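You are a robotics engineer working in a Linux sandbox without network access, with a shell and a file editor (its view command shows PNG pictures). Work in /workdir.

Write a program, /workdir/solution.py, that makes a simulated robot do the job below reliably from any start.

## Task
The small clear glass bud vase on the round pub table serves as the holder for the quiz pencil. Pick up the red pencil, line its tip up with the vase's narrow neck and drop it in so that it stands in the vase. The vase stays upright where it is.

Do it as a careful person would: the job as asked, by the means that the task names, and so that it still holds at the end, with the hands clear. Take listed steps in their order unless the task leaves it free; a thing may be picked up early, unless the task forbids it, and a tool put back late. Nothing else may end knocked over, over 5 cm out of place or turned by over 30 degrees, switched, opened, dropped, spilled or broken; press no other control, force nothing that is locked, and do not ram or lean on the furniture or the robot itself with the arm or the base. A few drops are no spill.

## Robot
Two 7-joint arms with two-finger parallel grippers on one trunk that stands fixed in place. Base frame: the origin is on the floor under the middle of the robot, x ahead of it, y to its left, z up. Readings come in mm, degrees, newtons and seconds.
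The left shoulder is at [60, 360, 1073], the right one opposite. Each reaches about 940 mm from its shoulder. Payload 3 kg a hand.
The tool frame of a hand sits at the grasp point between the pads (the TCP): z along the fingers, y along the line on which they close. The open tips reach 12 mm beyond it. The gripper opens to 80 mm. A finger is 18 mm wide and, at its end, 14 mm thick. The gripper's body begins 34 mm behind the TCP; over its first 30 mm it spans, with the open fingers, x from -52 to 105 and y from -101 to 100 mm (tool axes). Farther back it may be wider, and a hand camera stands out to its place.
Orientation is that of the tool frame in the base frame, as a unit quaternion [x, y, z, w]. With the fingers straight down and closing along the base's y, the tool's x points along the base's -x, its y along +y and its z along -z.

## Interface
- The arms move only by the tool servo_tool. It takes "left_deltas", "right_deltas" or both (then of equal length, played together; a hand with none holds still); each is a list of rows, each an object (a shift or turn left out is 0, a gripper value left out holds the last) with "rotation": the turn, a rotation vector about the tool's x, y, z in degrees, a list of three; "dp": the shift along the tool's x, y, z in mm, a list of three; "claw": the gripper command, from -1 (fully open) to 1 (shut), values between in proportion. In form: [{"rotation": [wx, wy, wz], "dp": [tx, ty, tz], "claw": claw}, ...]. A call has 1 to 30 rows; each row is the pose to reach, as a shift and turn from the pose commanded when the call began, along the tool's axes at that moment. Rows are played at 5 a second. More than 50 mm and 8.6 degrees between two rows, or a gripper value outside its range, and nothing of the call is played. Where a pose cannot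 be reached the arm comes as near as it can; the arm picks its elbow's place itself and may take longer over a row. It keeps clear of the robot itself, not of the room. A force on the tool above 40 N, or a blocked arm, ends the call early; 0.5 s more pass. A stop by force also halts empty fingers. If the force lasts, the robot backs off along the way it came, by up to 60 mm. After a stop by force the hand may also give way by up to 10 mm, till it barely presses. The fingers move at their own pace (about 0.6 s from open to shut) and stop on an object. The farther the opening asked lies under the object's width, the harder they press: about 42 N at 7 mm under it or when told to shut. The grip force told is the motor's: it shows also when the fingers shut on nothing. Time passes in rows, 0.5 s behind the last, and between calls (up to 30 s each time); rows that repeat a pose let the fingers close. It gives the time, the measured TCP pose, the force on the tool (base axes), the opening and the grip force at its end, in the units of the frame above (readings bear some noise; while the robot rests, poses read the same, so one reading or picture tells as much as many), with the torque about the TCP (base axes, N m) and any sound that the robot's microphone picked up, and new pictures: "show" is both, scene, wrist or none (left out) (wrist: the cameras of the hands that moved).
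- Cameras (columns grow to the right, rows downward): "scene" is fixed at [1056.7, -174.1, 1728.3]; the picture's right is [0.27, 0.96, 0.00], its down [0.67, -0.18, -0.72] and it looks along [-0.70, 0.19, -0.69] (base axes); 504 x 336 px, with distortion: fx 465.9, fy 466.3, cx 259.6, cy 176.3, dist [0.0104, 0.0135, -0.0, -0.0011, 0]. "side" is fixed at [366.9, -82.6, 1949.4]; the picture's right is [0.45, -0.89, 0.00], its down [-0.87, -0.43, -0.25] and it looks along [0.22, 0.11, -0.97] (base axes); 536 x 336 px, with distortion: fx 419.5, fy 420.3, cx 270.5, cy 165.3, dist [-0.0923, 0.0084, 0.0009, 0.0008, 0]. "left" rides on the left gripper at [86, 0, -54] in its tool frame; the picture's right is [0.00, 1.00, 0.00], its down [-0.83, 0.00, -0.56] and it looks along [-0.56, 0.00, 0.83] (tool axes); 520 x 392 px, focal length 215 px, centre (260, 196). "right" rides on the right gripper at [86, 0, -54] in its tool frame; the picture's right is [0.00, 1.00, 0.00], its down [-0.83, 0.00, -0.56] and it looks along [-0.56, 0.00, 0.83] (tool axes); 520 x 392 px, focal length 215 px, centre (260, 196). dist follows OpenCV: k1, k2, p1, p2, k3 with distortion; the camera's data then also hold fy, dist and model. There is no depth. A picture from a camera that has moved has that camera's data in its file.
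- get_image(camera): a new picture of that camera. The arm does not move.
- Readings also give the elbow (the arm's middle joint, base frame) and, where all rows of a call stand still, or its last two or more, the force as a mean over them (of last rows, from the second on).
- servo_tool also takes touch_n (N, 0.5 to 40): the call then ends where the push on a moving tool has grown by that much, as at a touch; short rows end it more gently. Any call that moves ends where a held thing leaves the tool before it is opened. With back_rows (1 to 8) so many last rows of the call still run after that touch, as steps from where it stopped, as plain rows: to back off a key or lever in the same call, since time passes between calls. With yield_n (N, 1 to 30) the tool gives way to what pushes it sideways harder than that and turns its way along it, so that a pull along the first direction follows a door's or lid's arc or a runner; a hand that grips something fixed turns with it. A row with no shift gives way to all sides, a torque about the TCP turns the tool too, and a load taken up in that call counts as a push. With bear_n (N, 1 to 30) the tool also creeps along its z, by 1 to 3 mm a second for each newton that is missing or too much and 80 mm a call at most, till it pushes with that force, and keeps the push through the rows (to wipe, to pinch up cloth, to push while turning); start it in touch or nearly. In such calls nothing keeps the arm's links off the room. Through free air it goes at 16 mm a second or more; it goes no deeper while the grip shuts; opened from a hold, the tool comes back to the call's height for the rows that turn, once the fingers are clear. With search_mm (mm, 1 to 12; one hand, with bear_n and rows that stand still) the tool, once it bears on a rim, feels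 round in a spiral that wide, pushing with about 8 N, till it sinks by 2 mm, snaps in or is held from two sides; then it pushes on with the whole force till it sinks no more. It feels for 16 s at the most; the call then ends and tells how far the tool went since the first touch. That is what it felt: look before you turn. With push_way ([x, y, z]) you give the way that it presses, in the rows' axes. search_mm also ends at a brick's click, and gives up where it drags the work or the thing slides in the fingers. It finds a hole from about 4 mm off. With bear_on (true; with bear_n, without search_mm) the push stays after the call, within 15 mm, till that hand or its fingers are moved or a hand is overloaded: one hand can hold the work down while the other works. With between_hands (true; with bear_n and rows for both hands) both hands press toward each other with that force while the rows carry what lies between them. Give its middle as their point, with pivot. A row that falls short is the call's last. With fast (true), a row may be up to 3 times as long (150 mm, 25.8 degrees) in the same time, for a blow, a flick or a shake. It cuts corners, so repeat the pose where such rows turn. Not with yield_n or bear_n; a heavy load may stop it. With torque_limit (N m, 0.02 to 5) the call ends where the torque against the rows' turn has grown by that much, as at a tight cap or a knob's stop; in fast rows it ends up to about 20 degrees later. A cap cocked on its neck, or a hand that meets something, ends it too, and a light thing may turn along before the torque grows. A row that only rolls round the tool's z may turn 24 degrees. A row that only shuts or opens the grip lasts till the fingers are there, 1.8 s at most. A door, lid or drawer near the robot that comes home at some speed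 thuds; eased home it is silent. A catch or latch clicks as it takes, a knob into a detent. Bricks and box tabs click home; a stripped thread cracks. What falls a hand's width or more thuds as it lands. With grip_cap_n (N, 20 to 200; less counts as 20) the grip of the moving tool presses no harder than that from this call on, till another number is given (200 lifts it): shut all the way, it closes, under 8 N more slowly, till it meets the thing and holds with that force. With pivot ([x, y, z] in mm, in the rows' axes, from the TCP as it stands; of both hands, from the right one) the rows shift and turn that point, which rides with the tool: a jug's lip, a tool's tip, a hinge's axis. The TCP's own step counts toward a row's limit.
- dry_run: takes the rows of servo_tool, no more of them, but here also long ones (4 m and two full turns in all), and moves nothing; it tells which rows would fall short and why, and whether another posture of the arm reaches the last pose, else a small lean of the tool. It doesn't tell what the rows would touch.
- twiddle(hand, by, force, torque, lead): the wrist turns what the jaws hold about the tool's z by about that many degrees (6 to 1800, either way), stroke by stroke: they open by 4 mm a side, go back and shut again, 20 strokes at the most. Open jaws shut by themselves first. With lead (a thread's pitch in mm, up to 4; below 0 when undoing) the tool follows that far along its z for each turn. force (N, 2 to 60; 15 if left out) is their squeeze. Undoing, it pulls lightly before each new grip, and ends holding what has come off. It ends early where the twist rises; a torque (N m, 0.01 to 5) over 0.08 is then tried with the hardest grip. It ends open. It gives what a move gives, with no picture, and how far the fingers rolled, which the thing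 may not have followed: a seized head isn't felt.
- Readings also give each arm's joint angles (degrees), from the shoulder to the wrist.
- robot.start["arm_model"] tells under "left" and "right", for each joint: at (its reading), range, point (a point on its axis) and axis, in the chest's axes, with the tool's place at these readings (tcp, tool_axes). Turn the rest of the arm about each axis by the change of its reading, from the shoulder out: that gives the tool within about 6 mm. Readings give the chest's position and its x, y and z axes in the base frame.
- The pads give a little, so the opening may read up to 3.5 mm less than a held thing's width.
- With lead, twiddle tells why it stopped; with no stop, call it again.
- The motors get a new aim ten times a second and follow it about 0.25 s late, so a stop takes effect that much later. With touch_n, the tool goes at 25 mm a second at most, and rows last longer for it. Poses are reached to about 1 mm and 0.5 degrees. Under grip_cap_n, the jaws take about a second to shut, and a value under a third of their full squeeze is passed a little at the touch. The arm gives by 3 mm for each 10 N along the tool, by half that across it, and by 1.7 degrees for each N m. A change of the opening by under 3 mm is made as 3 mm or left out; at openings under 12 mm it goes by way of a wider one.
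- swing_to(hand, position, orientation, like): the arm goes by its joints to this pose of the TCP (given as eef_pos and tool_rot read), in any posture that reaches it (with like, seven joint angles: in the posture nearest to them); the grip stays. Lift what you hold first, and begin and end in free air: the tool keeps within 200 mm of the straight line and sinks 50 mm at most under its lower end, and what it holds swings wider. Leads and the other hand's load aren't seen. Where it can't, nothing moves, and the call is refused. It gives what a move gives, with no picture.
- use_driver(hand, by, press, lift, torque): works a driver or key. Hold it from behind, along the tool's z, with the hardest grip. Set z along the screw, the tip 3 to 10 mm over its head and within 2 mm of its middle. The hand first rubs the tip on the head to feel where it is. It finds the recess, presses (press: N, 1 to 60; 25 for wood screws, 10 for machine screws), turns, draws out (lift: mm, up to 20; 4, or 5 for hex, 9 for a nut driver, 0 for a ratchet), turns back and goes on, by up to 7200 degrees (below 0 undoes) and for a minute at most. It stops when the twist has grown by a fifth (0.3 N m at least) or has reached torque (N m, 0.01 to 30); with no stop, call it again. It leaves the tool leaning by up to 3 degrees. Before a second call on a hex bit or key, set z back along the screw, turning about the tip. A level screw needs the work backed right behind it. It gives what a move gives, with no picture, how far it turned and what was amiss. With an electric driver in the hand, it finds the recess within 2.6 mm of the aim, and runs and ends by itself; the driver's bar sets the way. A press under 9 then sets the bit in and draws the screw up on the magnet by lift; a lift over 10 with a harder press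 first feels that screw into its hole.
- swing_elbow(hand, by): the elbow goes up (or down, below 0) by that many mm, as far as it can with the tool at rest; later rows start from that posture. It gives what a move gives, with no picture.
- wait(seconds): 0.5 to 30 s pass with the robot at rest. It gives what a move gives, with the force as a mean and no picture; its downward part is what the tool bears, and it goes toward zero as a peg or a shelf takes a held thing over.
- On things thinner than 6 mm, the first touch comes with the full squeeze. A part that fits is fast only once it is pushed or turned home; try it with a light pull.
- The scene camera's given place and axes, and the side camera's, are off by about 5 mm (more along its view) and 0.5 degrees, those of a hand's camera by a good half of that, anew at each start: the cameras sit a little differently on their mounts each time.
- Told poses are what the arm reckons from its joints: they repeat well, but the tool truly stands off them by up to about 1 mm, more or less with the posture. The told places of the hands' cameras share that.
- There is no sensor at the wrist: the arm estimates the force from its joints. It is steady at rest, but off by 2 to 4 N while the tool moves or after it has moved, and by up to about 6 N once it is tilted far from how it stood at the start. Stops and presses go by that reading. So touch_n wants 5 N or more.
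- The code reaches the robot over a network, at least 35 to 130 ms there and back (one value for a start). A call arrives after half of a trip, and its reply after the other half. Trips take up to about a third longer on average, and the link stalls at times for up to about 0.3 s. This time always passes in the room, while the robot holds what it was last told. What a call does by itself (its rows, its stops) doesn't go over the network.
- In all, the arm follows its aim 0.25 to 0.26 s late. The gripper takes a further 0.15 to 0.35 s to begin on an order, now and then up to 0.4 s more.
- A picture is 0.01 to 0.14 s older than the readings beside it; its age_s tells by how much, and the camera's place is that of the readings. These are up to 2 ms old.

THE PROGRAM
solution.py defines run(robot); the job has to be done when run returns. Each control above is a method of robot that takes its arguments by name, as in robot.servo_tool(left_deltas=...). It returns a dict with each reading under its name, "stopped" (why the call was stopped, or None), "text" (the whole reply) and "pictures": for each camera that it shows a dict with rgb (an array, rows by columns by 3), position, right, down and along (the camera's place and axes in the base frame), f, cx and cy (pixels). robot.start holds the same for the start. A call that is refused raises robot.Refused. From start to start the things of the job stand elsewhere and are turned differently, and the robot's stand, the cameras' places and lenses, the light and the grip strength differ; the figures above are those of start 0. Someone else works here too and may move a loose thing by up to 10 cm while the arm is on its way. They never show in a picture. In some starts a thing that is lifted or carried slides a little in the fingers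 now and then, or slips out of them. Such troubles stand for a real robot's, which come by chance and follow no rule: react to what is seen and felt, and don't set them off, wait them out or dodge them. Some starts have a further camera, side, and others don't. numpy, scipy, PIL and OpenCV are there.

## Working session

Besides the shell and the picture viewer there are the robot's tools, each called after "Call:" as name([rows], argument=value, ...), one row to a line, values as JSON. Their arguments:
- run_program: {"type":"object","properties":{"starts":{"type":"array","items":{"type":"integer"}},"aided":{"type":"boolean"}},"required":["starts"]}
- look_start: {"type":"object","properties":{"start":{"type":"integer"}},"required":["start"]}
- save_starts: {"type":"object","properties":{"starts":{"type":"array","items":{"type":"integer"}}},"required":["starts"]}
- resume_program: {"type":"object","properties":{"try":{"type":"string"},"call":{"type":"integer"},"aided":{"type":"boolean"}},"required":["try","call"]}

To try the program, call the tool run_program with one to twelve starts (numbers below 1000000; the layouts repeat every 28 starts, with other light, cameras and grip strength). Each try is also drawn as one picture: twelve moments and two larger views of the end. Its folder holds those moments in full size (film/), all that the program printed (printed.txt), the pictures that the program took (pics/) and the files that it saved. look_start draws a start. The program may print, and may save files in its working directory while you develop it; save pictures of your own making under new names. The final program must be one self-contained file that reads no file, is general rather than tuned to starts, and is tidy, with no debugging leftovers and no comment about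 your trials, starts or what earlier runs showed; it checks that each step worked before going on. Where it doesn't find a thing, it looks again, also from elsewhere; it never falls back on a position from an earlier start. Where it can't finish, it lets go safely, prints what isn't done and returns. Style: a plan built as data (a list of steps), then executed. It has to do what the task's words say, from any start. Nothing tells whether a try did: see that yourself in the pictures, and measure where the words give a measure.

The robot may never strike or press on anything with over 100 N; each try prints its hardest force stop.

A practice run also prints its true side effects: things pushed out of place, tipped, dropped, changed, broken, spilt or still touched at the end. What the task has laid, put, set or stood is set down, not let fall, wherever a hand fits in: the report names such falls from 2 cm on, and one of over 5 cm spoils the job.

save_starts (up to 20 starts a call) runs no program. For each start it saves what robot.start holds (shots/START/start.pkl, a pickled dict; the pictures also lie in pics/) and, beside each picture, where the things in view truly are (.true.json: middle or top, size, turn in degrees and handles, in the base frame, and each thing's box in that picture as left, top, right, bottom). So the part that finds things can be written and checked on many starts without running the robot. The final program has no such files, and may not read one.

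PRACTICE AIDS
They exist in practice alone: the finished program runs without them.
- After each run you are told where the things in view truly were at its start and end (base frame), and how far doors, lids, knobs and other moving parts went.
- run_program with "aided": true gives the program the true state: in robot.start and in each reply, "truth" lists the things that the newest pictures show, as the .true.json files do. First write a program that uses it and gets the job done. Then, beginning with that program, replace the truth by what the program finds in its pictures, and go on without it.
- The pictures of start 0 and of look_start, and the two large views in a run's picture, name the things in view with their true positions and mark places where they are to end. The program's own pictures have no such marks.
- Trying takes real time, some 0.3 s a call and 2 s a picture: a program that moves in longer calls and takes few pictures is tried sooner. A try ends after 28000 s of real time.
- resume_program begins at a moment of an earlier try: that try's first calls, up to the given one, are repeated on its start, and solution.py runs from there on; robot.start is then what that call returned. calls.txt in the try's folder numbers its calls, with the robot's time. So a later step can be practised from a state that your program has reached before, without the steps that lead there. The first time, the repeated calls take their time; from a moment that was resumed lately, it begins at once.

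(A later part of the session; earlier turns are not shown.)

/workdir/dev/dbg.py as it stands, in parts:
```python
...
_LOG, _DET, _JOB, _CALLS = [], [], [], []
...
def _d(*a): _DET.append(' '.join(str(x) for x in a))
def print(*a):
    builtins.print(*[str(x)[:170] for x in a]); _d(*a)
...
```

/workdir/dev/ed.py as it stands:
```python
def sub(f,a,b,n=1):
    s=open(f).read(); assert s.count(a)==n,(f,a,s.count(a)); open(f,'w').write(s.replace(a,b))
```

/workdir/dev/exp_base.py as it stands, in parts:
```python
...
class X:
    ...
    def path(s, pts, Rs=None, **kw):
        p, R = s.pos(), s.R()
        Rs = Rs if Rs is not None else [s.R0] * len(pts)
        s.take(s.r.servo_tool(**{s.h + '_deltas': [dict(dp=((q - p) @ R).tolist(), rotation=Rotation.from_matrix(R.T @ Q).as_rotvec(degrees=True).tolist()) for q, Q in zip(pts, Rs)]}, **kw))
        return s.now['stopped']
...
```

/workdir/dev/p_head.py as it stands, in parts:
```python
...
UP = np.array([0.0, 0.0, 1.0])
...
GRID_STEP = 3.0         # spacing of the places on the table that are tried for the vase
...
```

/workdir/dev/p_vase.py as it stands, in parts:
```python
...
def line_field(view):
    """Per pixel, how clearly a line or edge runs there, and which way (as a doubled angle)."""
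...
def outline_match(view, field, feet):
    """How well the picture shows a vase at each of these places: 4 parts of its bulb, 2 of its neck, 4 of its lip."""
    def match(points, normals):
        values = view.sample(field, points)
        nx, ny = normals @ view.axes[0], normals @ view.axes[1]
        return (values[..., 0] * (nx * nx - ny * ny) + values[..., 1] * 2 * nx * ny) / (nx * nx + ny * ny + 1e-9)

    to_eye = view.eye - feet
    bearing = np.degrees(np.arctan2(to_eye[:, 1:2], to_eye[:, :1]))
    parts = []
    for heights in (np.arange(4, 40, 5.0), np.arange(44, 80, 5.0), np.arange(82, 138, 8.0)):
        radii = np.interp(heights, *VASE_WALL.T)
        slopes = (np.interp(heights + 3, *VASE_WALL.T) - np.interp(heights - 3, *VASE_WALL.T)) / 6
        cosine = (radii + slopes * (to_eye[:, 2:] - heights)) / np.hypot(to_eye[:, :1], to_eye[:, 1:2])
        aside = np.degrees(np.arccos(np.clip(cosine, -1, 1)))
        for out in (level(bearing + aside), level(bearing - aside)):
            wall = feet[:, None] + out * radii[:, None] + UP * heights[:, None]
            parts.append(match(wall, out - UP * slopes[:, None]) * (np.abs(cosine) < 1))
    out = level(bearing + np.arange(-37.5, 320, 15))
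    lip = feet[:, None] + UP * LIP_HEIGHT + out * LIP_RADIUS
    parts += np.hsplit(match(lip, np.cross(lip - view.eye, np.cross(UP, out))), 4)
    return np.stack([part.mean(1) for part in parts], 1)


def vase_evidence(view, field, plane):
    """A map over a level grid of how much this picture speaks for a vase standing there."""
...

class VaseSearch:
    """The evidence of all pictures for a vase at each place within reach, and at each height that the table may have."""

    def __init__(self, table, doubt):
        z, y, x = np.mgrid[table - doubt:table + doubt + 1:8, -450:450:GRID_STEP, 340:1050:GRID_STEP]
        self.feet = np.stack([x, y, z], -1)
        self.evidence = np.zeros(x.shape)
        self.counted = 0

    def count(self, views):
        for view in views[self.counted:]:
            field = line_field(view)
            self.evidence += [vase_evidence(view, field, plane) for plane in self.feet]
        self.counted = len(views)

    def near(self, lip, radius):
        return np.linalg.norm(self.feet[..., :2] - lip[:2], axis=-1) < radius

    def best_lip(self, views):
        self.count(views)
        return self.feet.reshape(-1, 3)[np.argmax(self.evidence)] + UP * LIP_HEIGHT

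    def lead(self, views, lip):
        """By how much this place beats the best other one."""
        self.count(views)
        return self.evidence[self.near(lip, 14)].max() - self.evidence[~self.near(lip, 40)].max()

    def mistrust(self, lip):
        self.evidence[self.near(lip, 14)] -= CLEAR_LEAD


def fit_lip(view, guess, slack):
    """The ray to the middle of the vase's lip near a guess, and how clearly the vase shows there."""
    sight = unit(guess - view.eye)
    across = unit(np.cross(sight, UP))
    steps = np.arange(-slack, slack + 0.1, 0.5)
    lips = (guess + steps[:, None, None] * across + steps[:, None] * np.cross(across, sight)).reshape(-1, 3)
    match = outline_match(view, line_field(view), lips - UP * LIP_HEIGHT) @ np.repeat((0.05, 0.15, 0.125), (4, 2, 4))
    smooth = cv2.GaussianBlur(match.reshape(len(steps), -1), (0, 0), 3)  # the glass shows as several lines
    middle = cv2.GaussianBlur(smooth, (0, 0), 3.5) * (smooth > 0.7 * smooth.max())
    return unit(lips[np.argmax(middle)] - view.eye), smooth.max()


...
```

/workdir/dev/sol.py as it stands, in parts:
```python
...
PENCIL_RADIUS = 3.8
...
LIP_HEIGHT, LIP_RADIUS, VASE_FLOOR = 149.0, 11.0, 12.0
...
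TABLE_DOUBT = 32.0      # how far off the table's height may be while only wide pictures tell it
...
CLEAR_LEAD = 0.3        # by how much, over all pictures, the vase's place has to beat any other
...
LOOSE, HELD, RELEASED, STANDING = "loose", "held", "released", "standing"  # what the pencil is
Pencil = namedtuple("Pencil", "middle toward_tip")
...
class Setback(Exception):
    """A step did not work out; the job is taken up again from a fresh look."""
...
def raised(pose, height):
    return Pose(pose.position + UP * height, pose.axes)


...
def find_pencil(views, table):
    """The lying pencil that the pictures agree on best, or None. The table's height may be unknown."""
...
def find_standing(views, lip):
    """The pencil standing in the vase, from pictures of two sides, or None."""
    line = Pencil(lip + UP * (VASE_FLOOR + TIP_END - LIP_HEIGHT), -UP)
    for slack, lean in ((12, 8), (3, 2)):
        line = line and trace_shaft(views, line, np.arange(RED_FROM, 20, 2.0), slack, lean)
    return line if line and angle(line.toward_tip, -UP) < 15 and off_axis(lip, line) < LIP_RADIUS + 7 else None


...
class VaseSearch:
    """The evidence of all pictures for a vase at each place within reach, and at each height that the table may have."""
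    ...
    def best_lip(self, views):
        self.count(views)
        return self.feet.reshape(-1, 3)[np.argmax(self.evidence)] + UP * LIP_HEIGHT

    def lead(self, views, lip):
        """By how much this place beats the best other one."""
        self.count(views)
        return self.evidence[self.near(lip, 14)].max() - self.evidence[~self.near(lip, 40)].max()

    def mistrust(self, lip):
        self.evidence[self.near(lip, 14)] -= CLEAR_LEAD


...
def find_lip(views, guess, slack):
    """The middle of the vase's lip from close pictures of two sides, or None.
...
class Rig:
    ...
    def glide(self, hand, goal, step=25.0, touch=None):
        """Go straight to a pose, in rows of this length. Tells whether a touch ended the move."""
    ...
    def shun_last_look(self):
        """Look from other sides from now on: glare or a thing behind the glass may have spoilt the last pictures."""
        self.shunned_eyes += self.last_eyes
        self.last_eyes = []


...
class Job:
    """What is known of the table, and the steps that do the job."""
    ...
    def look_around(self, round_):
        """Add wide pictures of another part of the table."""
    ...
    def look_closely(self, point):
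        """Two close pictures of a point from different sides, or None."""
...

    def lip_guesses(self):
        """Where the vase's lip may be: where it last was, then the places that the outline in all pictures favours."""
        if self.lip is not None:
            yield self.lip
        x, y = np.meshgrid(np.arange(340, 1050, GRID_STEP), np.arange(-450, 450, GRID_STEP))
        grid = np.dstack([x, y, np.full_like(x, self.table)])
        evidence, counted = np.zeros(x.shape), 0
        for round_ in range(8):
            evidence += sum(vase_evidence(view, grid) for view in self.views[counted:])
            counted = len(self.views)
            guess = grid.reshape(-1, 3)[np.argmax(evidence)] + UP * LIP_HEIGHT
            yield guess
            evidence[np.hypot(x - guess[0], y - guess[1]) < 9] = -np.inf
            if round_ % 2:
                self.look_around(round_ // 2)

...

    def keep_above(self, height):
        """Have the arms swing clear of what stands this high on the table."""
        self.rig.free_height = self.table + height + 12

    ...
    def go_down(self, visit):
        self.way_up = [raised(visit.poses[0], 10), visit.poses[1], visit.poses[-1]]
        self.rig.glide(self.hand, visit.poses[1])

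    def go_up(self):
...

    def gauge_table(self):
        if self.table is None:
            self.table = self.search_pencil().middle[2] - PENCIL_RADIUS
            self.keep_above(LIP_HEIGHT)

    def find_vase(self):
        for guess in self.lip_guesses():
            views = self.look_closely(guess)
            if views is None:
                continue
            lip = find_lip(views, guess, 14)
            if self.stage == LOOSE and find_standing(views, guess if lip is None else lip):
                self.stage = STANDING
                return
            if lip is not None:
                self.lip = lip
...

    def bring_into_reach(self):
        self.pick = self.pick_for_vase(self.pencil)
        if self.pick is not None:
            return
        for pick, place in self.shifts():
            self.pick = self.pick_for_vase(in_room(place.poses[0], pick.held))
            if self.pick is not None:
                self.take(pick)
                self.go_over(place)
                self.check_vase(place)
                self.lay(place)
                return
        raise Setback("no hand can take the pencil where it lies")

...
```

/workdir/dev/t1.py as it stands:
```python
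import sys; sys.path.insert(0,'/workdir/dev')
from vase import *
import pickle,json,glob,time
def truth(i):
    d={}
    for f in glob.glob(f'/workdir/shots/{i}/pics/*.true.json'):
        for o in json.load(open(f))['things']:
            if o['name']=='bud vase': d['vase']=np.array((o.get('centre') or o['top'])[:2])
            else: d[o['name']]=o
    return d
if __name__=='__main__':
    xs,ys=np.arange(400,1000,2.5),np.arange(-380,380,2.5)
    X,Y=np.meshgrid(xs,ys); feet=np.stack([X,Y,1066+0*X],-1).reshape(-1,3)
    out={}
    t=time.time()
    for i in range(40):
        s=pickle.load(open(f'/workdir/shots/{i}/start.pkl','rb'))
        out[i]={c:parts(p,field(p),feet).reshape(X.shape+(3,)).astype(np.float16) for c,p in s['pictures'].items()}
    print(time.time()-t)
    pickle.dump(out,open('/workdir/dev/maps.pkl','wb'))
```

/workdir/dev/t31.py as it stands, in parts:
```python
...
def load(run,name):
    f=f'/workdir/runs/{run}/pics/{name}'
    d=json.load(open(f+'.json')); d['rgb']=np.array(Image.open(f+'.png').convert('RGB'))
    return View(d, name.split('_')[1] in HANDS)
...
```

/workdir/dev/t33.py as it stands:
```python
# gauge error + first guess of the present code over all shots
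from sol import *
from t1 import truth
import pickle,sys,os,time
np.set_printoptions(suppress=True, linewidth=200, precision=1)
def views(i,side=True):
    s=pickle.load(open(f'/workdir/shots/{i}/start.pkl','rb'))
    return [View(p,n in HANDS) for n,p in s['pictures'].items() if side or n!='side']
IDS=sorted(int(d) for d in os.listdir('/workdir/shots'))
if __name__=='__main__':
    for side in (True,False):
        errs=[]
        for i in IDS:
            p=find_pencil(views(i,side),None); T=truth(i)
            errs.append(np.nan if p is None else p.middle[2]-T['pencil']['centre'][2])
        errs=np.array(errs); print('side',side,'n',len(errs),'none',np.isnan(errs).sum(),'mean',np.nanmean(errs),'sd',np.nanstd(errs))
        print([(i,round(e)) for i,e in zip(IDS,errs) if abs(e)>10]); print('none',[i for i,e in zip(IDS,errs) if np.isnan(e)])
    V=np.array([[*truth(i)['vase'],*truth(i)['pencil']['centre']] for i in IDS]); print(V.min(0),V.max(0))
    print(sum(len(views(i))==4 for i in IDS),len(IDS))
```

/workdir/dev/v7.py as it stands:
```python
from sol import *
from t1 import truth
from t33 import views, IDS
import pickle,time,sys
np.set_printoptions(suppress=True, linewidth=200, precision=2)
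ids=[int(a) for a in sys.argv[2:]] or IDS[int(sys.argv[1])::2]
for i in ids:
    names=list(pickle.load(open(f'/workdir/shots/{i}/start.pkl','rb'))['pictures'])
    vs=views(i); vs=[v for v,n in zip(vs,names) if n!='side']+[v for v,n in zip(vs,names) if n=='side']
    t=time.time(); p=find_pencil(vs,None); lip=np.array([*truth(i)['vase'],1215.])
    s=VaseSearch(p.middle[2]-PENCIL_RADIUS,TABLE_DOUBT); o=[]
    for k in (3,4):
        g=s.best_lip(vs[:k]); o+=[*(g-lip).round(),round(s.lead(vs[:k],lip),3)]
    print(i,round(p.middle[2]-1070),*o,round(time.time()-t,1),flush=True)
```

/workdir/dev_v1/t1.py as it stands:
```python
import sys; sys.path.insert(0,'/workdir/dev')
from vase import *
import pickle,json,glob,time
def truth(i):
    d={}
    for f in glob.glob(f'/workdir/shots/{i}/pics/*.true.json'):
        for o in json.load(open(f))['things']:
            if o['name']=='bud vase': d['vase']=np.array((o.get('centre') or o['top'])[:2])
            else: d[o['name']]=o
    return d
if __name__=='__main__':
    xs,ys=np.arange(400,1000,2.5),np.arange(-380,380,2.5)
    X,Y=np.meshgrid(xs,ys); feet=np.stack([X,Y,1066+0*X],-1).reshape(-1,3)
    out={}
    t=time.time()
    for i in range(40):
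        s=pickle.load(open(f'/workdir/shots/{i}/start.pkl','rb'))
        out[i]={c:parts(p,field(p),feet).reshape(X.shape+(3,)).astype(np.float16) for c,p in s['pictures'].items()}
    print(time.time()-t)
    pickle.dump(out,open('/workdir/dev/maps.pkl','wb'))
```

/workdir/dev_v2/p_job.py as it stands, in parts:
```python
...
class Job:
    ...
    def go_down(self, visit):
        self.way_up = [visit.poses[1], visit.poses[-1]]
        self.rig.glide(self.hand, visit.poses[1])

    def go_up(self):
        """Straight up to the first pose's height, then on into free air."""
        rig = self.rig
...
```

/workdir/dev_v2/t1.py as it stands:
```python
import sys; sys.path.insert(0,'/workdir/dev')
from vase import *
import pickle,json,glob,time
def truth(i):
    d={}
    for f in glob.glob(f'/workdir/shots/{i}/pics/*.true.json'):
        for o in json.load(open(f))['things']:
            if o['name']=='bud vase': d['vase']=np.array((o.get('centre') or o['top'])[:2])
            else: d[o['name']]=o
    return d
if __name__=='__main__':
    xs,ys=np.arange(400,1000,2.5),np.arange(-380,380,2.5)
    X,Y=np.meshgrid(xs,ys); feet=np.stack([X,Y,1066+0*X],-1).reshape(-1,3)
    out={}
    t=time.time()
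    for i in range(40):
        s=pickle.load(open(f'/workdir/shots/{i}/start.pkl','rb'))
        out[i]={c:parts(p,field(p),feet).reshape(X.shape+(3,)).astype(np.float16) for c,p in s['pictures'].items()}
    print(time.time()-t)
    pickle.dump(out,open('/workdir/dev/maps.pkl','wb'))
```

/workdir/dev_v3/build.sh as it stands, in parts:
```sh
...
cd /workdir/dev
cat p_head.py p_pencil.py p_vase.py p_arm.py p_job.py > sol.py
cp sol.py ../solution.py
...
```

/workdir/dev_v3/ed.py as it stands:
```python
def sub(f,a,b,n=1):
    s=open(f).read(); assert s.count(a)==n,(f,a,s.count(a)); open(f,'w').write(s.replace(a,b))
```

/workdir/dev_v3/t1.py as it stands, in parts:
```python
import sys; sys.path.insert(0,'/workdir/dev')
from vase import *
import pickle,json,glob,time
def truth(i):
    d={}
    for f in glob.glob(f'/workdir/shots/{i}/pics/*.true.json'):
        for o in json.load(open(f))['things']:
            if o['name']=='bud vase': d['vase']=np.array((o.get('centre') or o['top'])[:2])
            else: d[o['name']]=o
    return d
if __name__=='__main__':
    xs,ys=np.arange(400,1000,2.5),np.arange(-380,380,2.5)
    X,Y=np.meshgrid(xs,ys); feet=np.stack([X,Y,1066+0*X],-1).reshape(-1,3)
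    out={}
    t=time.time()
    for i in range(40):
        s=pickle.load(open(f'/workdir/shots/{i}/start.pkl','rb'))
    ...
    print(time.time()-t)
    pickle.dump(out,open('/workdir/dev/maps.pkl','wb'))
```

```bash
cd /workdir/dev; export OMP_NUM_THREADS=1 OPENBLAS_NUM_THREADS=1; cp sol.py /tmp/sol_keep.py; (python3 v7.py 0 > /tmp/v7_0.txt 2>&1 &) ; (python3 v7.py 1 > /tmp/v7_1.txt 2>&1 &); sleep 3; python3 - <<'EOF'
from ed import sub
import re
s=open('p_job.py').read()
a=s.index('    def lip_guesses(self):'); b=s.index('    def keep_above(self, height):')
s=s[:a]+'''    def see_vase(self, guess):
        """The vase's lip by a close look at a place, or None. It also notes a pencil that stands there."""
        views = self.look_closely(guess)
        if views is None:
            return None
        lip = find_lip(views, guess, 14)
        if self.stage == LOOSE and find_standing(views, guess if lip is None else lip):
            self.stage = STANDING
            return guess
        return lip

    def search_vase(self):
        """The vase's lip: where it last was, else at the place that all pictures together clearly favour."""
        lip = None if self.lip is None else self.see_vase(self.lip)
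        if lip is not None:
            return lip
        search = VaseSearch(self.table, TABLE_DOUBT if self.lip is None else 0)
        for round_ in range(8):
            self.rig.shun_last_look()
            guess = search.best_lip(self.views)
            lip = self.see_vase(guess)
            if lip is None:
                search.mistrust(guess)
            elif self.stage == STANDING or search.lead(self.views, lip) > CLEAR_LEAD:
                return lip
            if round_ % 2:
                self.look_around(round_ // 2)
        raise Setback("no vase was seen on the table")

    def search_pencil(self, table):
        for round_ in range(5):
            if round_:
                self.look_around(round_ - 1)
            pencil = find_pencil(self.views, table)
            if pencil is not None:
                return pencil
        raise Setback("no pencil was seen on the table")

'''+s[b:]
a=s.index('    def gauge_table(self):'); b=s.index('    def bring_into_reach(self):')
s=s[:a]+'''    def gauge_table(self):
        if self.lip is None:
            self.table = self.search_pencil(None).middle[2] - PENCIL_RADIUS
            self.keep_above(LIP_HEIGHT + TABLE_DOUBT)

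    def find_vase(self):
        self.lip = self.search_vase()
        if not self.table_touched:
            self.table = self.lip[2] - LIP_HEIGHT

    def find_lying_pencil(self):
        self.pencil = self.search_pencil(self.table)
        self.keep_above(LIP_HEIGHT)

'''+s[b:]
open('p_job.py','w').write(s)
sub('p_job.py','''        self.way_up = [raised(visit.poses[0], 10), visit.poses[1], visit.poses[-1]]
        self.rig.glide(self.hand, visit.poses[1])
''','''        self.way_up = [visit.poses[1], visit.poses[-1]]
        if self.rig.glide(self.hand, visit.poses[1], step=8, touch=15):
            raise Setback("the hand met something on its way down")
        self.way_up.insert(0, raised(visit.poses[0], 10))
''')
EOF
cat dbg.py | head -90; cat t13.py; sleep 420; cat /tmp/v7_?.txt | wc -l
```

```text
# ======================= development wrapper =======================
import pickle, time, traceback, builtins
_LOG, _DET, _JOB, _CALLS = [], [], [], []
_run = run
def _d(*a): _DET.append(' '.join(str(x) for x in a))
def print(*a):
    builtins.print(*[str(x)[:170] for x in a]); _d(*a)
def _truth(reply):
    return {t['name']: t for t in reply.get('truth', []) or [] if 'centre' in t}
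def _now(n): return {k: v for k, v in n.items() if k not in ('pictures', 'text', 'truth')}
class _Spy:
    def __init__(s, robot):
        s.r = robot; s.start = robot.start; s.Refused = robot.Refused; s.now = robot.start; s.truth = _truth(robot.start); s.n = 0; s.step = ''
        for c, p in robot.start['pictures'].items():
            _LOG.append(dict(n=0, cam=c, pic=p, truth=dict(s.truth), step='start', now=_now(s.now)))
    def __getattr__(s, name):
        f = getattr(s.r, name)
        def call(**kw):
            s.n += 1
            try: r = f(**kw)
            except s.r.Refused as e:
                _d('   REFUSED', s.n, name, e); raise
            if 'left_eef_pos' in r: s.now = r
            _t, _j = _truth(r), _JOB and _JOB[0]
            if 'left_eef_pos' in r and 'pencil' in _t and _j and _j.hand and r[_j.hand + '_width'] < 12:
                _R = Rotation.from_quat(r[_j.hand + '_tool_rot']).as_matrix()
                _d('      inhand', s.n, s.step, r['time'], ((np.array(_t['pencil']['centre']) - r[_j.hand + '_eef_pos']) @ _R).round(1), r[_j.hand + '_width'], r[_j.hand + '_finger_force'], r[_j.hand + '_eef_pos'][2], _t['pencil']['tilt'], _t['pencil']['foot_top_z'])
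            if 'left_eef_pos' in r: _CALLS.append(f"{s.n} {name} {s.step} t={r['time']} "+' | '.join(f"{r[h+'_eef_pos']} w={r[h+'_width']} F={r[h+'_contact_force']}" for h in HANDS)+' '+str(kw)[-150:]+' '+str(r.get('text'))[:0])
            if r.get('stopped'): _d('   stop', s.n, r['stopped'][:130], s.now['left_eef_pos'], s.now['right_eef_pos'], s.now['left_contact_force'], s.now['right_contact_force'])
            for k in r:
                if 'sound' in k or 'hear' in k: _d('   SOUND', s.n, k, r[k])
            t = _truth(r); j = _JOB[0] if _JOB else None
            k = 'bud vase'
            if k in t and k in s.truth and np.linalg.norm(np.subtract(t[k]['centre'], s.truth[k]['centre'])) > 1.5:
                print('   VASE MOVED', s.n, s.step, s.truth[k]['centre'], '->', t[k]['centre'], t[k]['tilt'])
            if 'pencil' in t and 'pencil' in s.truth and j and j.stage == LOOSE and np.linalg.norm(np.subtract(t['pencil']['centre'], s.truth['pencil']['centre'])) > 2.5:
                _d('   PENCIL', s.n, s.now['time'], s.truth['pencil']['centre'], '->', t['pencil']['centre'], t['pencil']['yaw'], t['pencil']['tilt'])
            s.truth.update(t)
            for c, p in (r.get('pictures') or {}).items():
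                _LOG.append(dict(n=s.n, cam=c, pic=p, truth=dict(s.truth), fresh=list(t), step=s.step, now=_now(s.now), stage=j and j.stage,
                                 lip=j and j.lip, hand=j and j.hand, held=j and j.hand and j.rig.held[j.hand] and tuple(j.rig.held[j.hand]), pencil=j and j.pencil and tuple(j.pencil), table=j and j.table))
            return r
        return call
_init = Job.__init__
def _new(self, robot):
    _init(self, robot); _JOB.append(self)
Job.__init__ = _new
def _wrap(f):
    def g(job):
        spy = job.rig.robot; spy.step = f.__name__; t = time.process_time()
        try: return f(job)
        finally: _d(f'[{spy.n:3d} t={spy.now["time"]:.0f} cpu {time.process_time()-t:.0f}] {f.__name__}', job.hand, job.stage, 'table', job.table and round(job.table, 1), 'lip', job.lip is not None and job.lip.round(1), 'pencil', job.pencil is not None and job.pencil.middle.round(1), job.pick and job.pick.grip)
    return g
for _l in (PLAN, RECOVER, GIVE_UP): _l[:] = [Step(s.name, _wrap(s.action), s.stages) for s in _l]
_fit_lip = fit_lip
def fit_lip(view, guess, slack):
    r = _fit_lip(view, guess, slack); _d(f'      lip match {r[1]:.2f}'); return r
_measure = Job.sight_pencil
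def _m(job, views, lip):
    p = _measure(job, views, lip); spy = job.rig.robot; T = spy.truth; h = in_hand(job.rig.pose(job.hand), p)
    txt = ''
    if 'pencil' in T and 'bud vase' in T:
        b = in_room(job.rig.pose(job.hand), job.rig.held[job.hand])
        txt = f" true p-v {np.subtract(T['pencil']['centre'], T['bud vase']['centre']) - (0, 0, 74)} tilt {T['pencil']['tilt']} est {(b.middle - job.lip).round(1)} seen {(p.middle - lip).round(1)}"
    _d('   measure', spy.n, np.round((off_axis(lip, p), angle(p.toward_tip, -UP)), 1), 'held', h.middle.round(1), np.degrees(h.toward_tip[1:]).round(1), txt)
    return p
Job.sight_pencil = _m
_cc = cross_check
def cross_check(o, v, lip, p):
    r = _cc(o, v, lip, p); _d('      cross', (r - lip).round(1)); return r
def run(robot):
    np.set_printoptions(suppress=True, linewidth=200)
    try: _run(_Spy(robot))
    finally:
        pickle.dump(_LOG, open('log.pkl', 'wb')); open('moves.txt', 'w').write('\n'.join(_CALLS) + '\n'); open('detail.txt', 'w').write('\n'.join(_DET) + '\n')
import re,sys,glob,os,numpy as np
for d in [d for p in sys.argv[1:] for d in sorted(glob.glob(f'/workdir/runs/{p}*'),key=lambda d:int(d.split('start')[-1]))]:
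    L=open(d+'/detail.txt').read().split('\n'); out=[]; nm=0; last=''
    for i,l in enumerate(L):
        if 'measure' in l: nm+=1; last=l
        if l.startswith('Could'):
            mv=[x for x in L[max(0,i-4):i+6] if 'PENCIL' in x]
            out.append('|'+l.split(': ')[1][:28]+(' MOVED'+re.sub(r'.*?(\[.*?\]) -> (\[.*?\]).*',lambda m:'%.0f'%np.linalg.norm(np.subtract(eval(m[1]),eval(m[2]))),max(mv,key=len)) if mv else ''))
        if ' stop ' in l:
            z=[eval(x)[2] for x in re.findall(r'\[[^\]]*\]',l)[:2]]
            if 'as much as' not in l: out.append('STOP:'+l.split('): ')[1][:24]+str(z))
            elif min(z)>1100: out.append('catch%s'%z)
        if 'SOUND' in l: out.append(l.split()[-1])
        if '] enter_neck' in l:
            m=re.search(r'true p-v (\[.*?\]) tilt (\d+) est (\[.*?\])',last)
            if m: t,e=[np.array(x.strip('[]').split(),float) for x in (m[1],m[3])]; out.append('true%s err%s'%(t[:2],(e-t).round(1)))
            out.append('held'+re.search(r'held (\[.*?\] \[.*?\])',last)[1])
    ms=[float(x.split()[-1]) for x in L if 'lip match' in x]
    print(os.path.basename(d),'n',nm,'lip %.2f'%min(ms),re.sub(' +',' ',' '.join(out)))
56
```

```bash
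cd /workdir/dev; pgrep -af v7.py; cat /tmp/v7_?.txt | wc -l; grep -n "search_vase\|see_vase\|lip_guesses\|search_pencil\|touch=15" p_job.py; cat build.sh; cmp ../solution.py ../candidate3.py
```

```text
71
59:    def see_vase(self, guess):
70:    def search_vase(self):
72:        lip = None if self.lip is None else self.see_vase(self.lip)
79:            lip = self.see_vase(guess)
88:    def search_pencil(self, table):
234:        if self.rig.glide(self.hand, visit.poses[1], step=8, touch=15):
356:            self.table = self.search_pencil(None).middle[2] - PENCIL_RADIUS
360:        self.lip = self.search_vase()
365:        self.pencil = self.search_pencil(self.table)
#!/bin/bash
# build.sh [dbg]  -> /workdir/solution.py
cd /workdir/dev
cat p_head.py p_pencil.py p_vase.py p_arm.py p_job.py > sol.py
cp sol.py ../solution.py
for x in "$@"; do cat $x.py >> ../solution.py; done
../solution.py ../candidate3.py differ: byte 2319, line 45
```

```bash
cd /workdir/dev; python3 - <<'EOF'
from ed import sub
sub('p_job.py','''        lip = find_lip(views, guess, 14)
        if self.stage == LOOSE and find_standing(views, guess if lip is None else lip):
            self.stage = STANDING
            return guess
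        return lip
''','''        lip = find_lip(views, guess, 14)
        if self.stage == LOOSE and find_standing(views, guess if lip is None else lip):
            self.stage = STANDING
            return guess
        if lip is None:
            self.rig.shun_last_look()
        return lip
''')
sub('p_job.py','''            self.rig.shun_last_look()
            guess = search.best_lip(self.views)
            lip = self.see_vase(guess)
            if lip is None:
                search.mistrust(guess)
            elif self.stage == STANDING or search.lead(self.views, lip) > CLEAR_LEAD:
                return lip
''','''            guess = search.best_lip(self.views)
            lip = self.see_vase(guess)
            if lip is None:
                search.mistrust(guess)
            elif self.stage == STANDING or search.lead(self.views, lip) > CLEAR_LEAD:
                return lip
            self.rig.shun_last_look()
''')
EOF
sleep 560; cat /tmp/v7_?.txt | wc -l
```

```text
149
```

```bash
cd /workdir/dev; while pgrep -f "v7.py" >/dev/null; do sleep 5; done; python3 - <<'EOF'
import numpy as np
np.set_printoptions(suppress=True, linewidth=200, precision=2)
A=np.vstack([np.loadtxt(f'/tmp/v7_{k}.txt') for k in (0,1)]); print(len(A))
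for name,c in (('no side',2),('side',6)):
    d=np.hypot(A[:,c],A[:,c+1]); ok=d<20
    print(name,'wrong',(~ok).sum(),'xy err p50/95/max',np.percentile(d[ok],[50,95,100]),'z err',np.percentile(np.abs(A[ok,c+2]),[50,95,100]),'lead p0/5/25/50',np.percentile(A[:,c+3],[0,5,25,50]))
    print(A[(d>12)|(np.abs(A[:,c+2])>12)])
EOF
```

```text
161
no side wrong 8 xy err p50/95/max [ 6.4  14.21 18.25] z err [ 3.  13.4 31. ] lead p0/5/25/50 [-0.01  0.02  0.09  0.14]
[[   4.     -3.      4.     -6.    -19.      0.02    4.     -6.    -19.      0.12   17.1 ]
 [   6.     -9.    -20.     -5.    -17.      0.02    4.      1.      7.      0.04   16.3 ]
 [  14.      1.     -5.    -11.    -15.      0.12   -5.     -5.    -15.      0.17   16.3 ]
 [  30.     -1.     -3.    -12.      7.      0.16    0.     -6.      7.      0.26   12.5 ]
 [  32.     -3.      1.      0.     13.      0.12    1.      0.     13.      0.21   15.7 ]
 [2009.      1.   -102.     72.     25.     -0.01   -3.      0.     -7.      0.11   12.6 ]
 [2025.      6.    -13.      5.      6.      0.24  -13.      5.      6.      0.24   12.5 ]
 [2035.     -1.     -8.    -12.     -0.      0.09    1.      3.    -16.      0.15   15.2 ]
 [2037.     -7.      3.      0.    -31.      0.19    9.      3.    -31.      0.26   14.9 ]
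 [2047.     -6.     -6.    -14.      2.      0.08   -3.     -5.      2.      0.12   14.9 ]
 [2069.      1.    -11.    -11.    -15.      0.1     1.     -5.    -15.      0.1    15.  ]
 [2073.      2.    -22.     17.    -14.     -0.01   -4.      8.    -14.      0.06   15.7 ]
 [2079.     -5.    -20.     -6.    -20.      0.06   -5.     -3.    -20.      0.15   14.8 ]
 [2081.      3.    -10.    -10.      3.      0.01   -4.     -7.      3.      0.05   16.2 ]
 [2093.      4.    -12.     -3.     -4.      0.03    0.      9.     12.      0.09   11.4 ]
 [2103.     -1.    -15.     -5.      7.      0.14   -6.     -2.      7.      0.23   15.  ]
 [2115.      8.    -13.     22.    -24.      0.01  -13.     22.    -24.      0.07   13.3 ]
 [   1.     -1.     11.     -7.     -1.      0.11   -1.     -7.     -1.      0.18   16.7 ]
 [   7.      3.    -14.    -33.    -29.     -0.01   -2.      0.      3.      0.07   14.8 ]
 [  15.      1.     -7.    -19.    -23.      0.03   -7.      2.      9.      0.12   16.5 ]
 [  21.      2.    -18.      3.    -14.      0.04  -12.      3.     10.      0.16   17.2 ]
 [  35.      1.     -5.    -12.     -6.      0.11   -5.     -6.     -6.      0.18   16.2 ]
 [2032.      6.    -14.     -3.      6.      0.11   -8.     -6.      6.      0.16   14.2 ]
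 [2038.     -4.     11.     -6.     -4.      0.08    5.     -3.     -4.      0.15   12.3 ]
 [2046.     -6.     -3.    -12.     -6.      0.1     6.     -6.     -6.      0.16   14.7 ]
 [2050.     -6.     -5.    -11.     18.      0.03    4.     -5.     10.      0.09   17.  ]
 [2060.     -6.     13.    -21.      2.      0.02    4.    -15.      2.      0.11   17.2 ]
 [2066.     -1.     -7.      3.    -17.      0.07   -1.      3.     -1.      0.17   17.2 ]
 [2104.      0.    -14.     -3.      9.      0.18   -8.      0.      9.      0.24   14.3 ]
 [2112.     -1.     10.    -12.     15.      0.01  -38.    -12.    -25.     -0.     22.6 ]]
side wrong 2 xy err p50/95/max [ 5.39 10.02 15.52] z err [ 3.  12.1 31. ] lead p0/5/25/50 [-0.    0.07  0.17  0.23]
[[   4.     -3.      4.     -6.    -19.      0.02    4.     -6.    -19.      0.12   17.1 ]
 [  14.      1.     -5.    -11.    -15.      0.12   -5.     -5.    -15.      0.17   16.3 ]
 [  32.     -3.      1.      0.     13.      0.12    1.      0.     13.      0.21   15.7 ]
 [2025.      6.    -13.      5.      6.      0.24  -13.      5.      6.      0.24   12.5 ]
 [2035.     -1.     -8.    -12.     -0.      0.09    1.      3.    -16.      0.15   15.2 ]
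 [2037.     -7.      3.      0.    -31.      0.19    9.      3.    -31.      0.26   14.9 ]
 [2069.      1.    -11.    -11.    -15.      0.1     1.     -5.    -15.      0.1    15.  ]
 [2073.      2.    -22.     17.    -14.     -0.01   -4.      8.    -14.      0.06   15.7 ]
 [2079.     -5.    -20.     -6.    -20.      0.06   -5.     -3.    -20.      0.15   14.8 ]
 [2115.      8.    -13.     22.    -24.      0.01  -13.     22.    -24.      0.07   13.3 ]
 [  21.      2.    -18.      3.    -14.      0.04  -12.      3.     10.      0.16   17.2 ]
 [2060.     -6.     13.    -21.      2.      0.02    4.    -15.      2.      0.11   17.2 ]
 [2112.     -1.     10.    -12.     15.      0.01  -38.    -12.    -25.     -0.     22.6 ]]
```

```bash
cd /workdir/dev; python3 - <<'EOF'
from ed import sub
s=open('p_job.py').read()
a=s.index('    def see_vase(self, guess):'); b=s.index('    def search_pencil(self, table):')
s=s[:a]+'''    def see_vase(self, views, guess):
        """The vase's lip as a close look shows it near a guess, or None. It also notes a pencil that stands there."""
        lip = None if views is None else find_lip(views, guess, 14)
        if views is not None and self.stage == LOOSE and find_standing(views, guess if lip is None else lip):
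            self.stage = STANDING
            return guess
        return lip

    def search_vase(self):
        """The vase's lip: where it last was, else at the place that all pictures together clearly favour."""
        lip = None if self.lip is None else self.see_vase(self.look_closely(self.lip), self.lip)
        if lip is not None:
            return lip
        search = VaseSearch(self.table, TABLE_DOUBT if self.lip is None else 0)
        for round_ in range(8):
            self.rig.shun_last_look()
            if round_ in (2, 4, 6):
                self.look_around(round_ // 2 - 1)
            aim = search.best_lip(self.views)
            views = self.look_closely(aim)
            guess = search.best_lip(self.views)
            if np.linalg.norm(guess - aim) < 50:
                lip = self.see_vase(views, guess)
                if lip is None:
                    search.mistrust(guess)
                elif self.stage == STANDING or search.lead(lip) > CLEAR_LEAD:
                    return lip
        raise Setback("no vase was seen on the table")

'''+s[b:]
open('p_job.py','w').write(s)
s=open('p_vase.py').read()
a=s.index('class VaseSearch:'); b=s.index('def fit_lip(')
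s=s[:a]+'''class VaseSearch:
    """The evidence of all pictures for a vase at each place within reach, and at each height the table may have."""

    def __init__(self, table, doubt):
        z, y, x = np.mgrid[table - doubt:table + doubt + 1:8, -450:450:GRID_STEP, 340:1050:GRID_STEP]
        self.feet = np.stack([x, y, z], -1)
        self.evidence = -np.abs(z - table) / 500
        self.counted = 0

    def best_lip(self, views):
        """The likeliest place of the lip, once the new ones of these pictures are counted in."""
        for view in views[self.counted:]:
            field = line_field(view)
            self.evidence += [vase_evidence(view, field, plane) for plane in self.feet]
        self.counted = len(views)
        return self.feet.reshape(-1, 3)[np.argmax(self.evidence)] + UP * LIP_HEIGHT

    def near(self, lip, radius):
        return np.linalg.norm(self.feet[..., :2] - lip[:2], axis=-1) < radius

    def lead(self, lip):
        """By how much this place beats the best other one."""
        return self.evidence[self.near(lip, 14)].max() - self.evidence[~self.near(lip, 50)].max()

    def mistrust(self, lip):
        self.evidence[self.near(lip, 14)] -= CLEAR_LEAD / 2


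'''+s[b:]
open('p_vase.py','w').write(s)
sub('p_vase.py','''    match = outline_match(view, line_field(view), lips - UP * LIP_HEIGHT) @ np.repeat((0.05, 0.15, 0.125), (4, 2, 4))
''','''    weights = np.repeat((0.05, 0.15, 0.125), (4, 2, 4))
    match = outline_match(view, line_field(view), lips - UP * LIP_HEIGHT) @ weights
''')
EOF
sh build.sh; cat > v8.py <<'EOF'
from t31 import *
from t1 import truth
import os,re,time
runs=[os.path.basename(d) for d in sorted(glob.glob('/workdir/runs/0*_start*')) if os.path.basename(d)[:3] in ('013','015','025','026')]
for run in runs[int(sys.argv[1])::2]:
    st=int(run.split('start')[1]); names=sorted(os.path.basename(f)[:-4] for f in glob.glob(f'/workdir/runs/{run}/pics/*.png'))
    first=[n for n in names if n.startswith('000')]; pair=[n for n in names if not n.startswith('000')][:2]
    if st==410: pair=['033_right','038_right']
    lip=np.array([*truth(st%28)['vase'],1215.]); cl=[load(run,n) for n in pair]
    first.sort(key=lambda n:'side' in n); vs=[load(run,n) for n in first]
    p=find_pencil(vs,None); s=VaseSearch(p.middle[2]-PENCIL_RADIUS,TABLE_DOUBT)
    seq=vs[:3]+cl; a=s.best_lip(seq[:3]); g=s.best_lip(seq); l1=s.lead(lip); f=find_lip(cl,g,14)
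    g2=s.best_lip(seq+vs[3:])
    print(run,'aim',(a-lip).round(),'guess',(g-lip).round(),'lead no side %.2f side %.2f'%(l1,s.lead(lip)),'lip',None if f is None else (f-lip).round(1),flush=True)
EOF
export OMP_NUM_THREADS=1 OPENBLAS_NUM_THREADS=1; (python3 v8.py 0 > /tmp/v8_0.txt 2>&1 & python3 v8.py 1 > /tmp/v8_1.txt 2>&1; wait); sort /tmp/v8_?.txt
```

```text
  cosine = (radii + slopes * (to_eye[:, 2:] - heights)) / np.hypot(to_eye[:, :1], to_eye[:, 1:2])
/workdir/dev/sol.py:462: RuntimeWarning: divide by zero encountered in divide
013_start0 aim [-6.  2. -2.] guess [-6.  2. -2.] lead no side 0.36 side 0.43 lip [-4.5 -1.3 -0. ]
013_start1 aim [11. -7. -1.] guess [-1. -1. -1.] lead no side 0.34 side 0.40 lip [-1.7  1.1 -0. ]
013_start26 aim [ 1. -2.  3.] guess [ 1. -2.  3.] lead no side 0.50 side 0.59 lip [0.1 0.5 0.3]
013_start27 aim [-1. -3.  7.] guess [-1. -3.  7.] lead no side 0.44 side 0.46 lip [0.1 1.  0.7]
013_start3 aim [-6.  1.  2.] guess [-6.  1.  2.] lead no side 0.46 side 0.48 lip [-0.1  1.1 -0.4]
013_start33 aim [-7.  0.  6.] guess [-7.  0.  6.] lead no side 0.38 side 0.50 lip [-2.2 -2.9  3.2]
013_start34 aim [-5. -5. -0.] guess [ 4. -5. -0.] lead no side 0.38 side 0.49 lip [ 3.2 -0.5  0.4]
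013_start46 aim [ 0. -1.  2.] guess [ 0. -1.  2.] lead no side 0.29 side 0.34 lip [-0.2  1.7  0.6]
013_start5 aim [ 2. -6. -2.] guess [ 2. -6. -2.] lead no side 0.53 side 0.69 lip [ 1.6 -2.  -0.1]
013_start54 aim [-2. -2. -2.] guess [ 1. -2. -2.] lead no side 0.49 side 0.58 lip [-0.8  1.8  0.3]
013_start55 aim [ 5. -3.  3.] guess [ 5. -3.  3.] lead no side 0.49 side 0.52 lip [ 1.4 -3.2  2.1]
013_start6 aim [-14.  -5.  -9.] guess [ 4.  1. -1.] lead no side 0.32 side 0.35 lip [ 7.8  0.2 -0.5]
015_start100 aim [10. 42. 25.] guess [1. 0. 1.] lead no side 0.27 side 0.41 lip [ 0.2  1.3 -2.3]
015_start101 aim [ 4. -1. -2.] guess [ 4. -1. -2.] lead no side 0.49 side 0.63 lip [1.2 0.  1.3]
015_start102 aim [-6. -4.  1.] guess [-6. -4.  1.] lead no side 0.45 side 0.53 lip [-2.8  0.1  0.6]
015_start103 aim [-8. -6. -8.] guess [ 4. -3. -8.] lead no side 0.30 side 0.30 lip [ 5.8 -1.4  0. ]
015_start104 aim [-1. -2. -1.] guess [-1. -2. -1.] lead no side 0.41 side 0.52 lip [-1.7 -0.1 -1. ]
015_start105 aim [-9. -6. -0.] guess [ 0. -3. -0.] lead no side 0.26 side 0.38 lip [ 3.9 -0.3 -0. ]
015_start106 aim [-7.  3. -1.] guess [ 2.  3. -1.] lead no side 0.32 side 0.38 lip [4.9 0.5 0.8]
015_start107 aim [-1. -4. -2.] guess [-1. -4. -2.] lead no side 0.43 side 0.52 lip [ 1.2 -2.5  2.8]
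015_start108 aim [-10.   0.   8.] guess [-7.  3.  8.] lead no side 0.47 side 0.56 lip [-1.9  2.9  0.2]
015_start109 aim [1. 1. 2.] guess [1. 1. 2.] lead no side 0.44 side 0.55 lip [-3.7  2.9 -0.2]
015_start110 aim [-5.  1.  7.] guess [-5.  1.  7.] lead no side 0.43 side 0.51 lip [0.7 0.6 0.9]
015_start111 aim [-4. -3. -3.] guess [ 2.  0. -3.] lead no side 0.43 side 0.52 lip [-2.3 -2.2  1.1]
025_start392 aim [-6. -7. 14.] guess [-3. -1.  6.] lead no side 0.37 side 0.43 lip [3.  3.  0.6]
025_start393 aim [ 5. -4.  3.] guess [ 2. -4.  3.] lead no side 0.41 side 0.52 lip [-0.2 -0.6 -0.7]
025_start394 aim [-3. -6. -3.] guess [-3. -6. -3.] lead no side 0.46 side 0.59 lip [ 0.5 -4.4  0.4]
025_start395 aim [-3. -2. -2.] guess [ 3. -2. -2.] lead no side 0.44 side 0.53 lip [ 3.4 -1.   0.7]
025_start396 aim [10.  6. -0.] guess [ 4.  3. -0.] lead no side 0.33 side 0.44 lip [-2.5  3.3 -0.6]
025_start397 aim [-7.  0.  3.] guess [-7.  0.  3.] lead no side 0.52 side 0.61 lip [-1.8 -2.2  0.9]
025_start398 aim [-8. -5.  5.] guess [-8. -5.  5.] lead no side 0.40 side 0.46 lip [-0.8 -3.4  0.1]
025_start399 aim [-2. -6. -1.] guess [ 1. -3. -1.] lead no side 0.51 side 0.59 lip [0.8 3.9 0.6]
025_start400 aim [ 3. -3.  2.] guess [-3.  0.  2.] lead no side 0.52 side 0.54 lip [1.4 1.6 1.2]
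025_start401 aim [-1. -7. -3.] guess [ 5.  2. -3.] lead no side 0.49 side 0.61 lip [ 4.9 -0.4 -0.4]
025_start402 aim [-3.  8. -0.] guess [-3.  8. -0.] lead no side 0.27 side 0.34 lip [ 1.7  4.2 -1.9]
025_start403 aim [ 2. -6. -2.] guess [-1. -3. -2.] lead no side 0.41 side 0.42 lip [-2.2 -1.5  2.6]
026_start404 aim [-2. -6.  2.] guess [ 4. -3.  2.] lead no side 0.43 side 0.50 lip [1.  0.5 0. ]
026_start405 aim [ 0. -7.  2.] guess [ 0. -4.  2.] lead no side 0.48 side 0.60 lip [-3.7 -2.3  0. ]
026_start406 aim [-2.  1.  3.] guess [ 4.  1. -5.] lead no side 0.55 side 0.60 lip [-1.  -0.1  0.1]
026_start407 aim [-10.  -7.   4.] guess [-1. -1. -4.] lead no side 0.41 side 0.55 lip [ 4.1 -2.6 -0.4]
026_start408 aim [ 7.  3. -3.] guess [ 7.  3. -3.] lead no side 0.40 side 0.46 lip [-0.8  1.8  1.8]
026_start409 aim [4. 2. 2.] guess [4. 2. 2.] lead no side 0.43 side 0.54 lip [-1.   0.1  0.3]
026_start410 aim [-3. -4.  3.] guess [-3. -1.  3.] lead no side 0.44 side 0.49 lip [4.  0.  0.5]
026_start411 aim [ 7. -3.  1.] guess [ 7. -3.  1.] lead no side 0.46 side 0.52 lip [ 0.8 -1.9 -0. ]
026_start412 aim [ 2. -8. -1.] guess [ 2. -5. -1.] lead no side 0.44 side 0.54 lip [-0.1 -1.6  0.4]
026_start413 aim [-9. -3.  4.] guess [-9. -3.  4.] lead no side 0.36 side 0.48 lip [ 1.5 -1.  -0.4]
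026_start414 aim [-4.  6.  3.] guess [ 5.  0. -5.] lead no side 0.40 side 0.50 lip [1.2 1.3 0.7]
026_start415 aim [ 5. -1.  2.] guess [ 5. -1.  2.] lead no side 0.36 side 0.44 lip [ 2.5 -1.5  2.1]
```

```bash
cd /workdir/dev; python3 - <<'EOF'
from ed import sub
sub('p_vase.py','''    bearing = np.degrees(np.arctan2(to_eye[:, 1:2], to_eye[:, :1]))
''','''    bearing = np.degrees(np.arctan2(to_eye[:, 1:2], to_eye[:, :1]))
    distance = np.maximum(np.hypot(to_eye[:, :1], to_eye[:, 1:2]), 1)
''')
sub('p_vase.py','''/ np.hypot(to_eye[:, :1], to_eye[:, 1:2])
        aside''','''/ distance
        aside''')
EOF
cat >> dbg.py <<'EOF'
_best, _lead = VaseSearch.best_lip, VaseSearch.lead
def _b(s, views):
    r = _best(s, views); _d('      best', r.round(), len(views), round(_lead(s, r), 2)); return r
VaseSearch.best_lip = _b
EOF
cat inj_modes.py; cat > inj_search.py <<'EOF'

# ---- injections for the vase search
_init2 = Job.__init__
def _new2(self, robot):
    mode = int(abs(robot.start['left_joint angles'][0] * 1000 + robot.start['pictures']['scene']['f'] * 10)) % 4
    robot.start['pictures'].pop('side', None)
    _init2(self, robot); self.mode = mode; print('mode', mode)
Job.__init__ = _new2
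_sp = Job.search_pencil
def _sp2(self, table):
    p = _sp(self, table)
    if table is None and self.mode < 2:
        p = Pencil(np.append(p.middle[:2], 1070 + (-28, 28)[self.mode]), p.toward_tip)
    return p
Job.search_pencil = _sp2
_vs = VaseSearch.__init__
def _vs2(s, table, doubt):
    _vs(s, table, doubt)
    if _JOB[0].mode >= 2 and doubt:
        s.evidence[s.near(np.array([(507, -385), (560, 330)][_JOB[0].mode - 2]), 10)] += 0.6
VaseSearch.__init__ = _vs2
EOF
sh build.sh dbg inj_search; awk 'length>120' sol.py
```

```text
# dev injection: one fault per layout
_MODES = {(782, 76): 'lip_before', (816, -6): 'lip_after', (798, 21): 'nopencil', (806, -68): 'drop_hover', (856, -35): 'drop_off',
          (824, -86): 'drop_neck', (663, -110): 'drop_off', (798, -81): 'nolip', (674, -25): 'lip_after', (547, -6): 'drop_off', (689, -15): 'lip_before'}
_done = Counter()
def _mode(job):
    t = job.rig.robot.truth.get('bud vase')
    if t is None: t = [x for x in job.rig.robot.start['truth'] if x['name'] == 'bud vase'][0]; t = dict(centre=t.get('centre') or t['top'])
    if not hasattr(job, 'mode'):
        job.mode = min(_MODES.items(), key=lambda kv: np.hypot(*np.subtract(kv[0], t['centre'][:2])))[1]; print('MODE', job.mode)
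    return job.mode
def _after(k, modes, f):
    act = PLAN[k].action
    def g(job):
        act(job)
        if _mode(job) in modes and not _done[k]:
            _done[k] += 1; f(job)
    PLAN[k] = Step(PLAN[k].name, g, PLAN[k].stages)
def _shift(job): job.lip = job.lip + (-45, -55, 0)
def _drop(job): job.rig.grip(job.hand, 14); job.rig.robot.wait(seconds=1); job.rig.grip(job.hand, 0)
def _drop_off(job):
    p = job.rig.pose(job.hand); job.rig.glide(job.hand, Pose(p.position + (-14, 12, 15), turn((1, 1, 0), 6) @ p.axes)); _drop(job)
_after(1, ['lip_before'], _shift); _after(4, ['lip_after'], _shift); _after(6, ['drop_hover'], _drop); _after(5, ['drop_off'], _drop_off); _after(7, ['drop_neck'], _drop)
_fp, _fl = find_pencil, find_lip
def find_pencil(views, table):
    if _mode(_JOB[0]) == 'nopencil' and _done['p'] < 4:
        _done['p'] += 1; return None
    return _fp(views[4:] if _JOB[0].mode == 'nopencil' and len(views) > 8 else views, table)
def find_lip(*a):
    if _mode(_JOB[0]) == 'nolip' and _done['l'] < 3:
        _done['l'] += 1; return None
    return _fl(*a)
```

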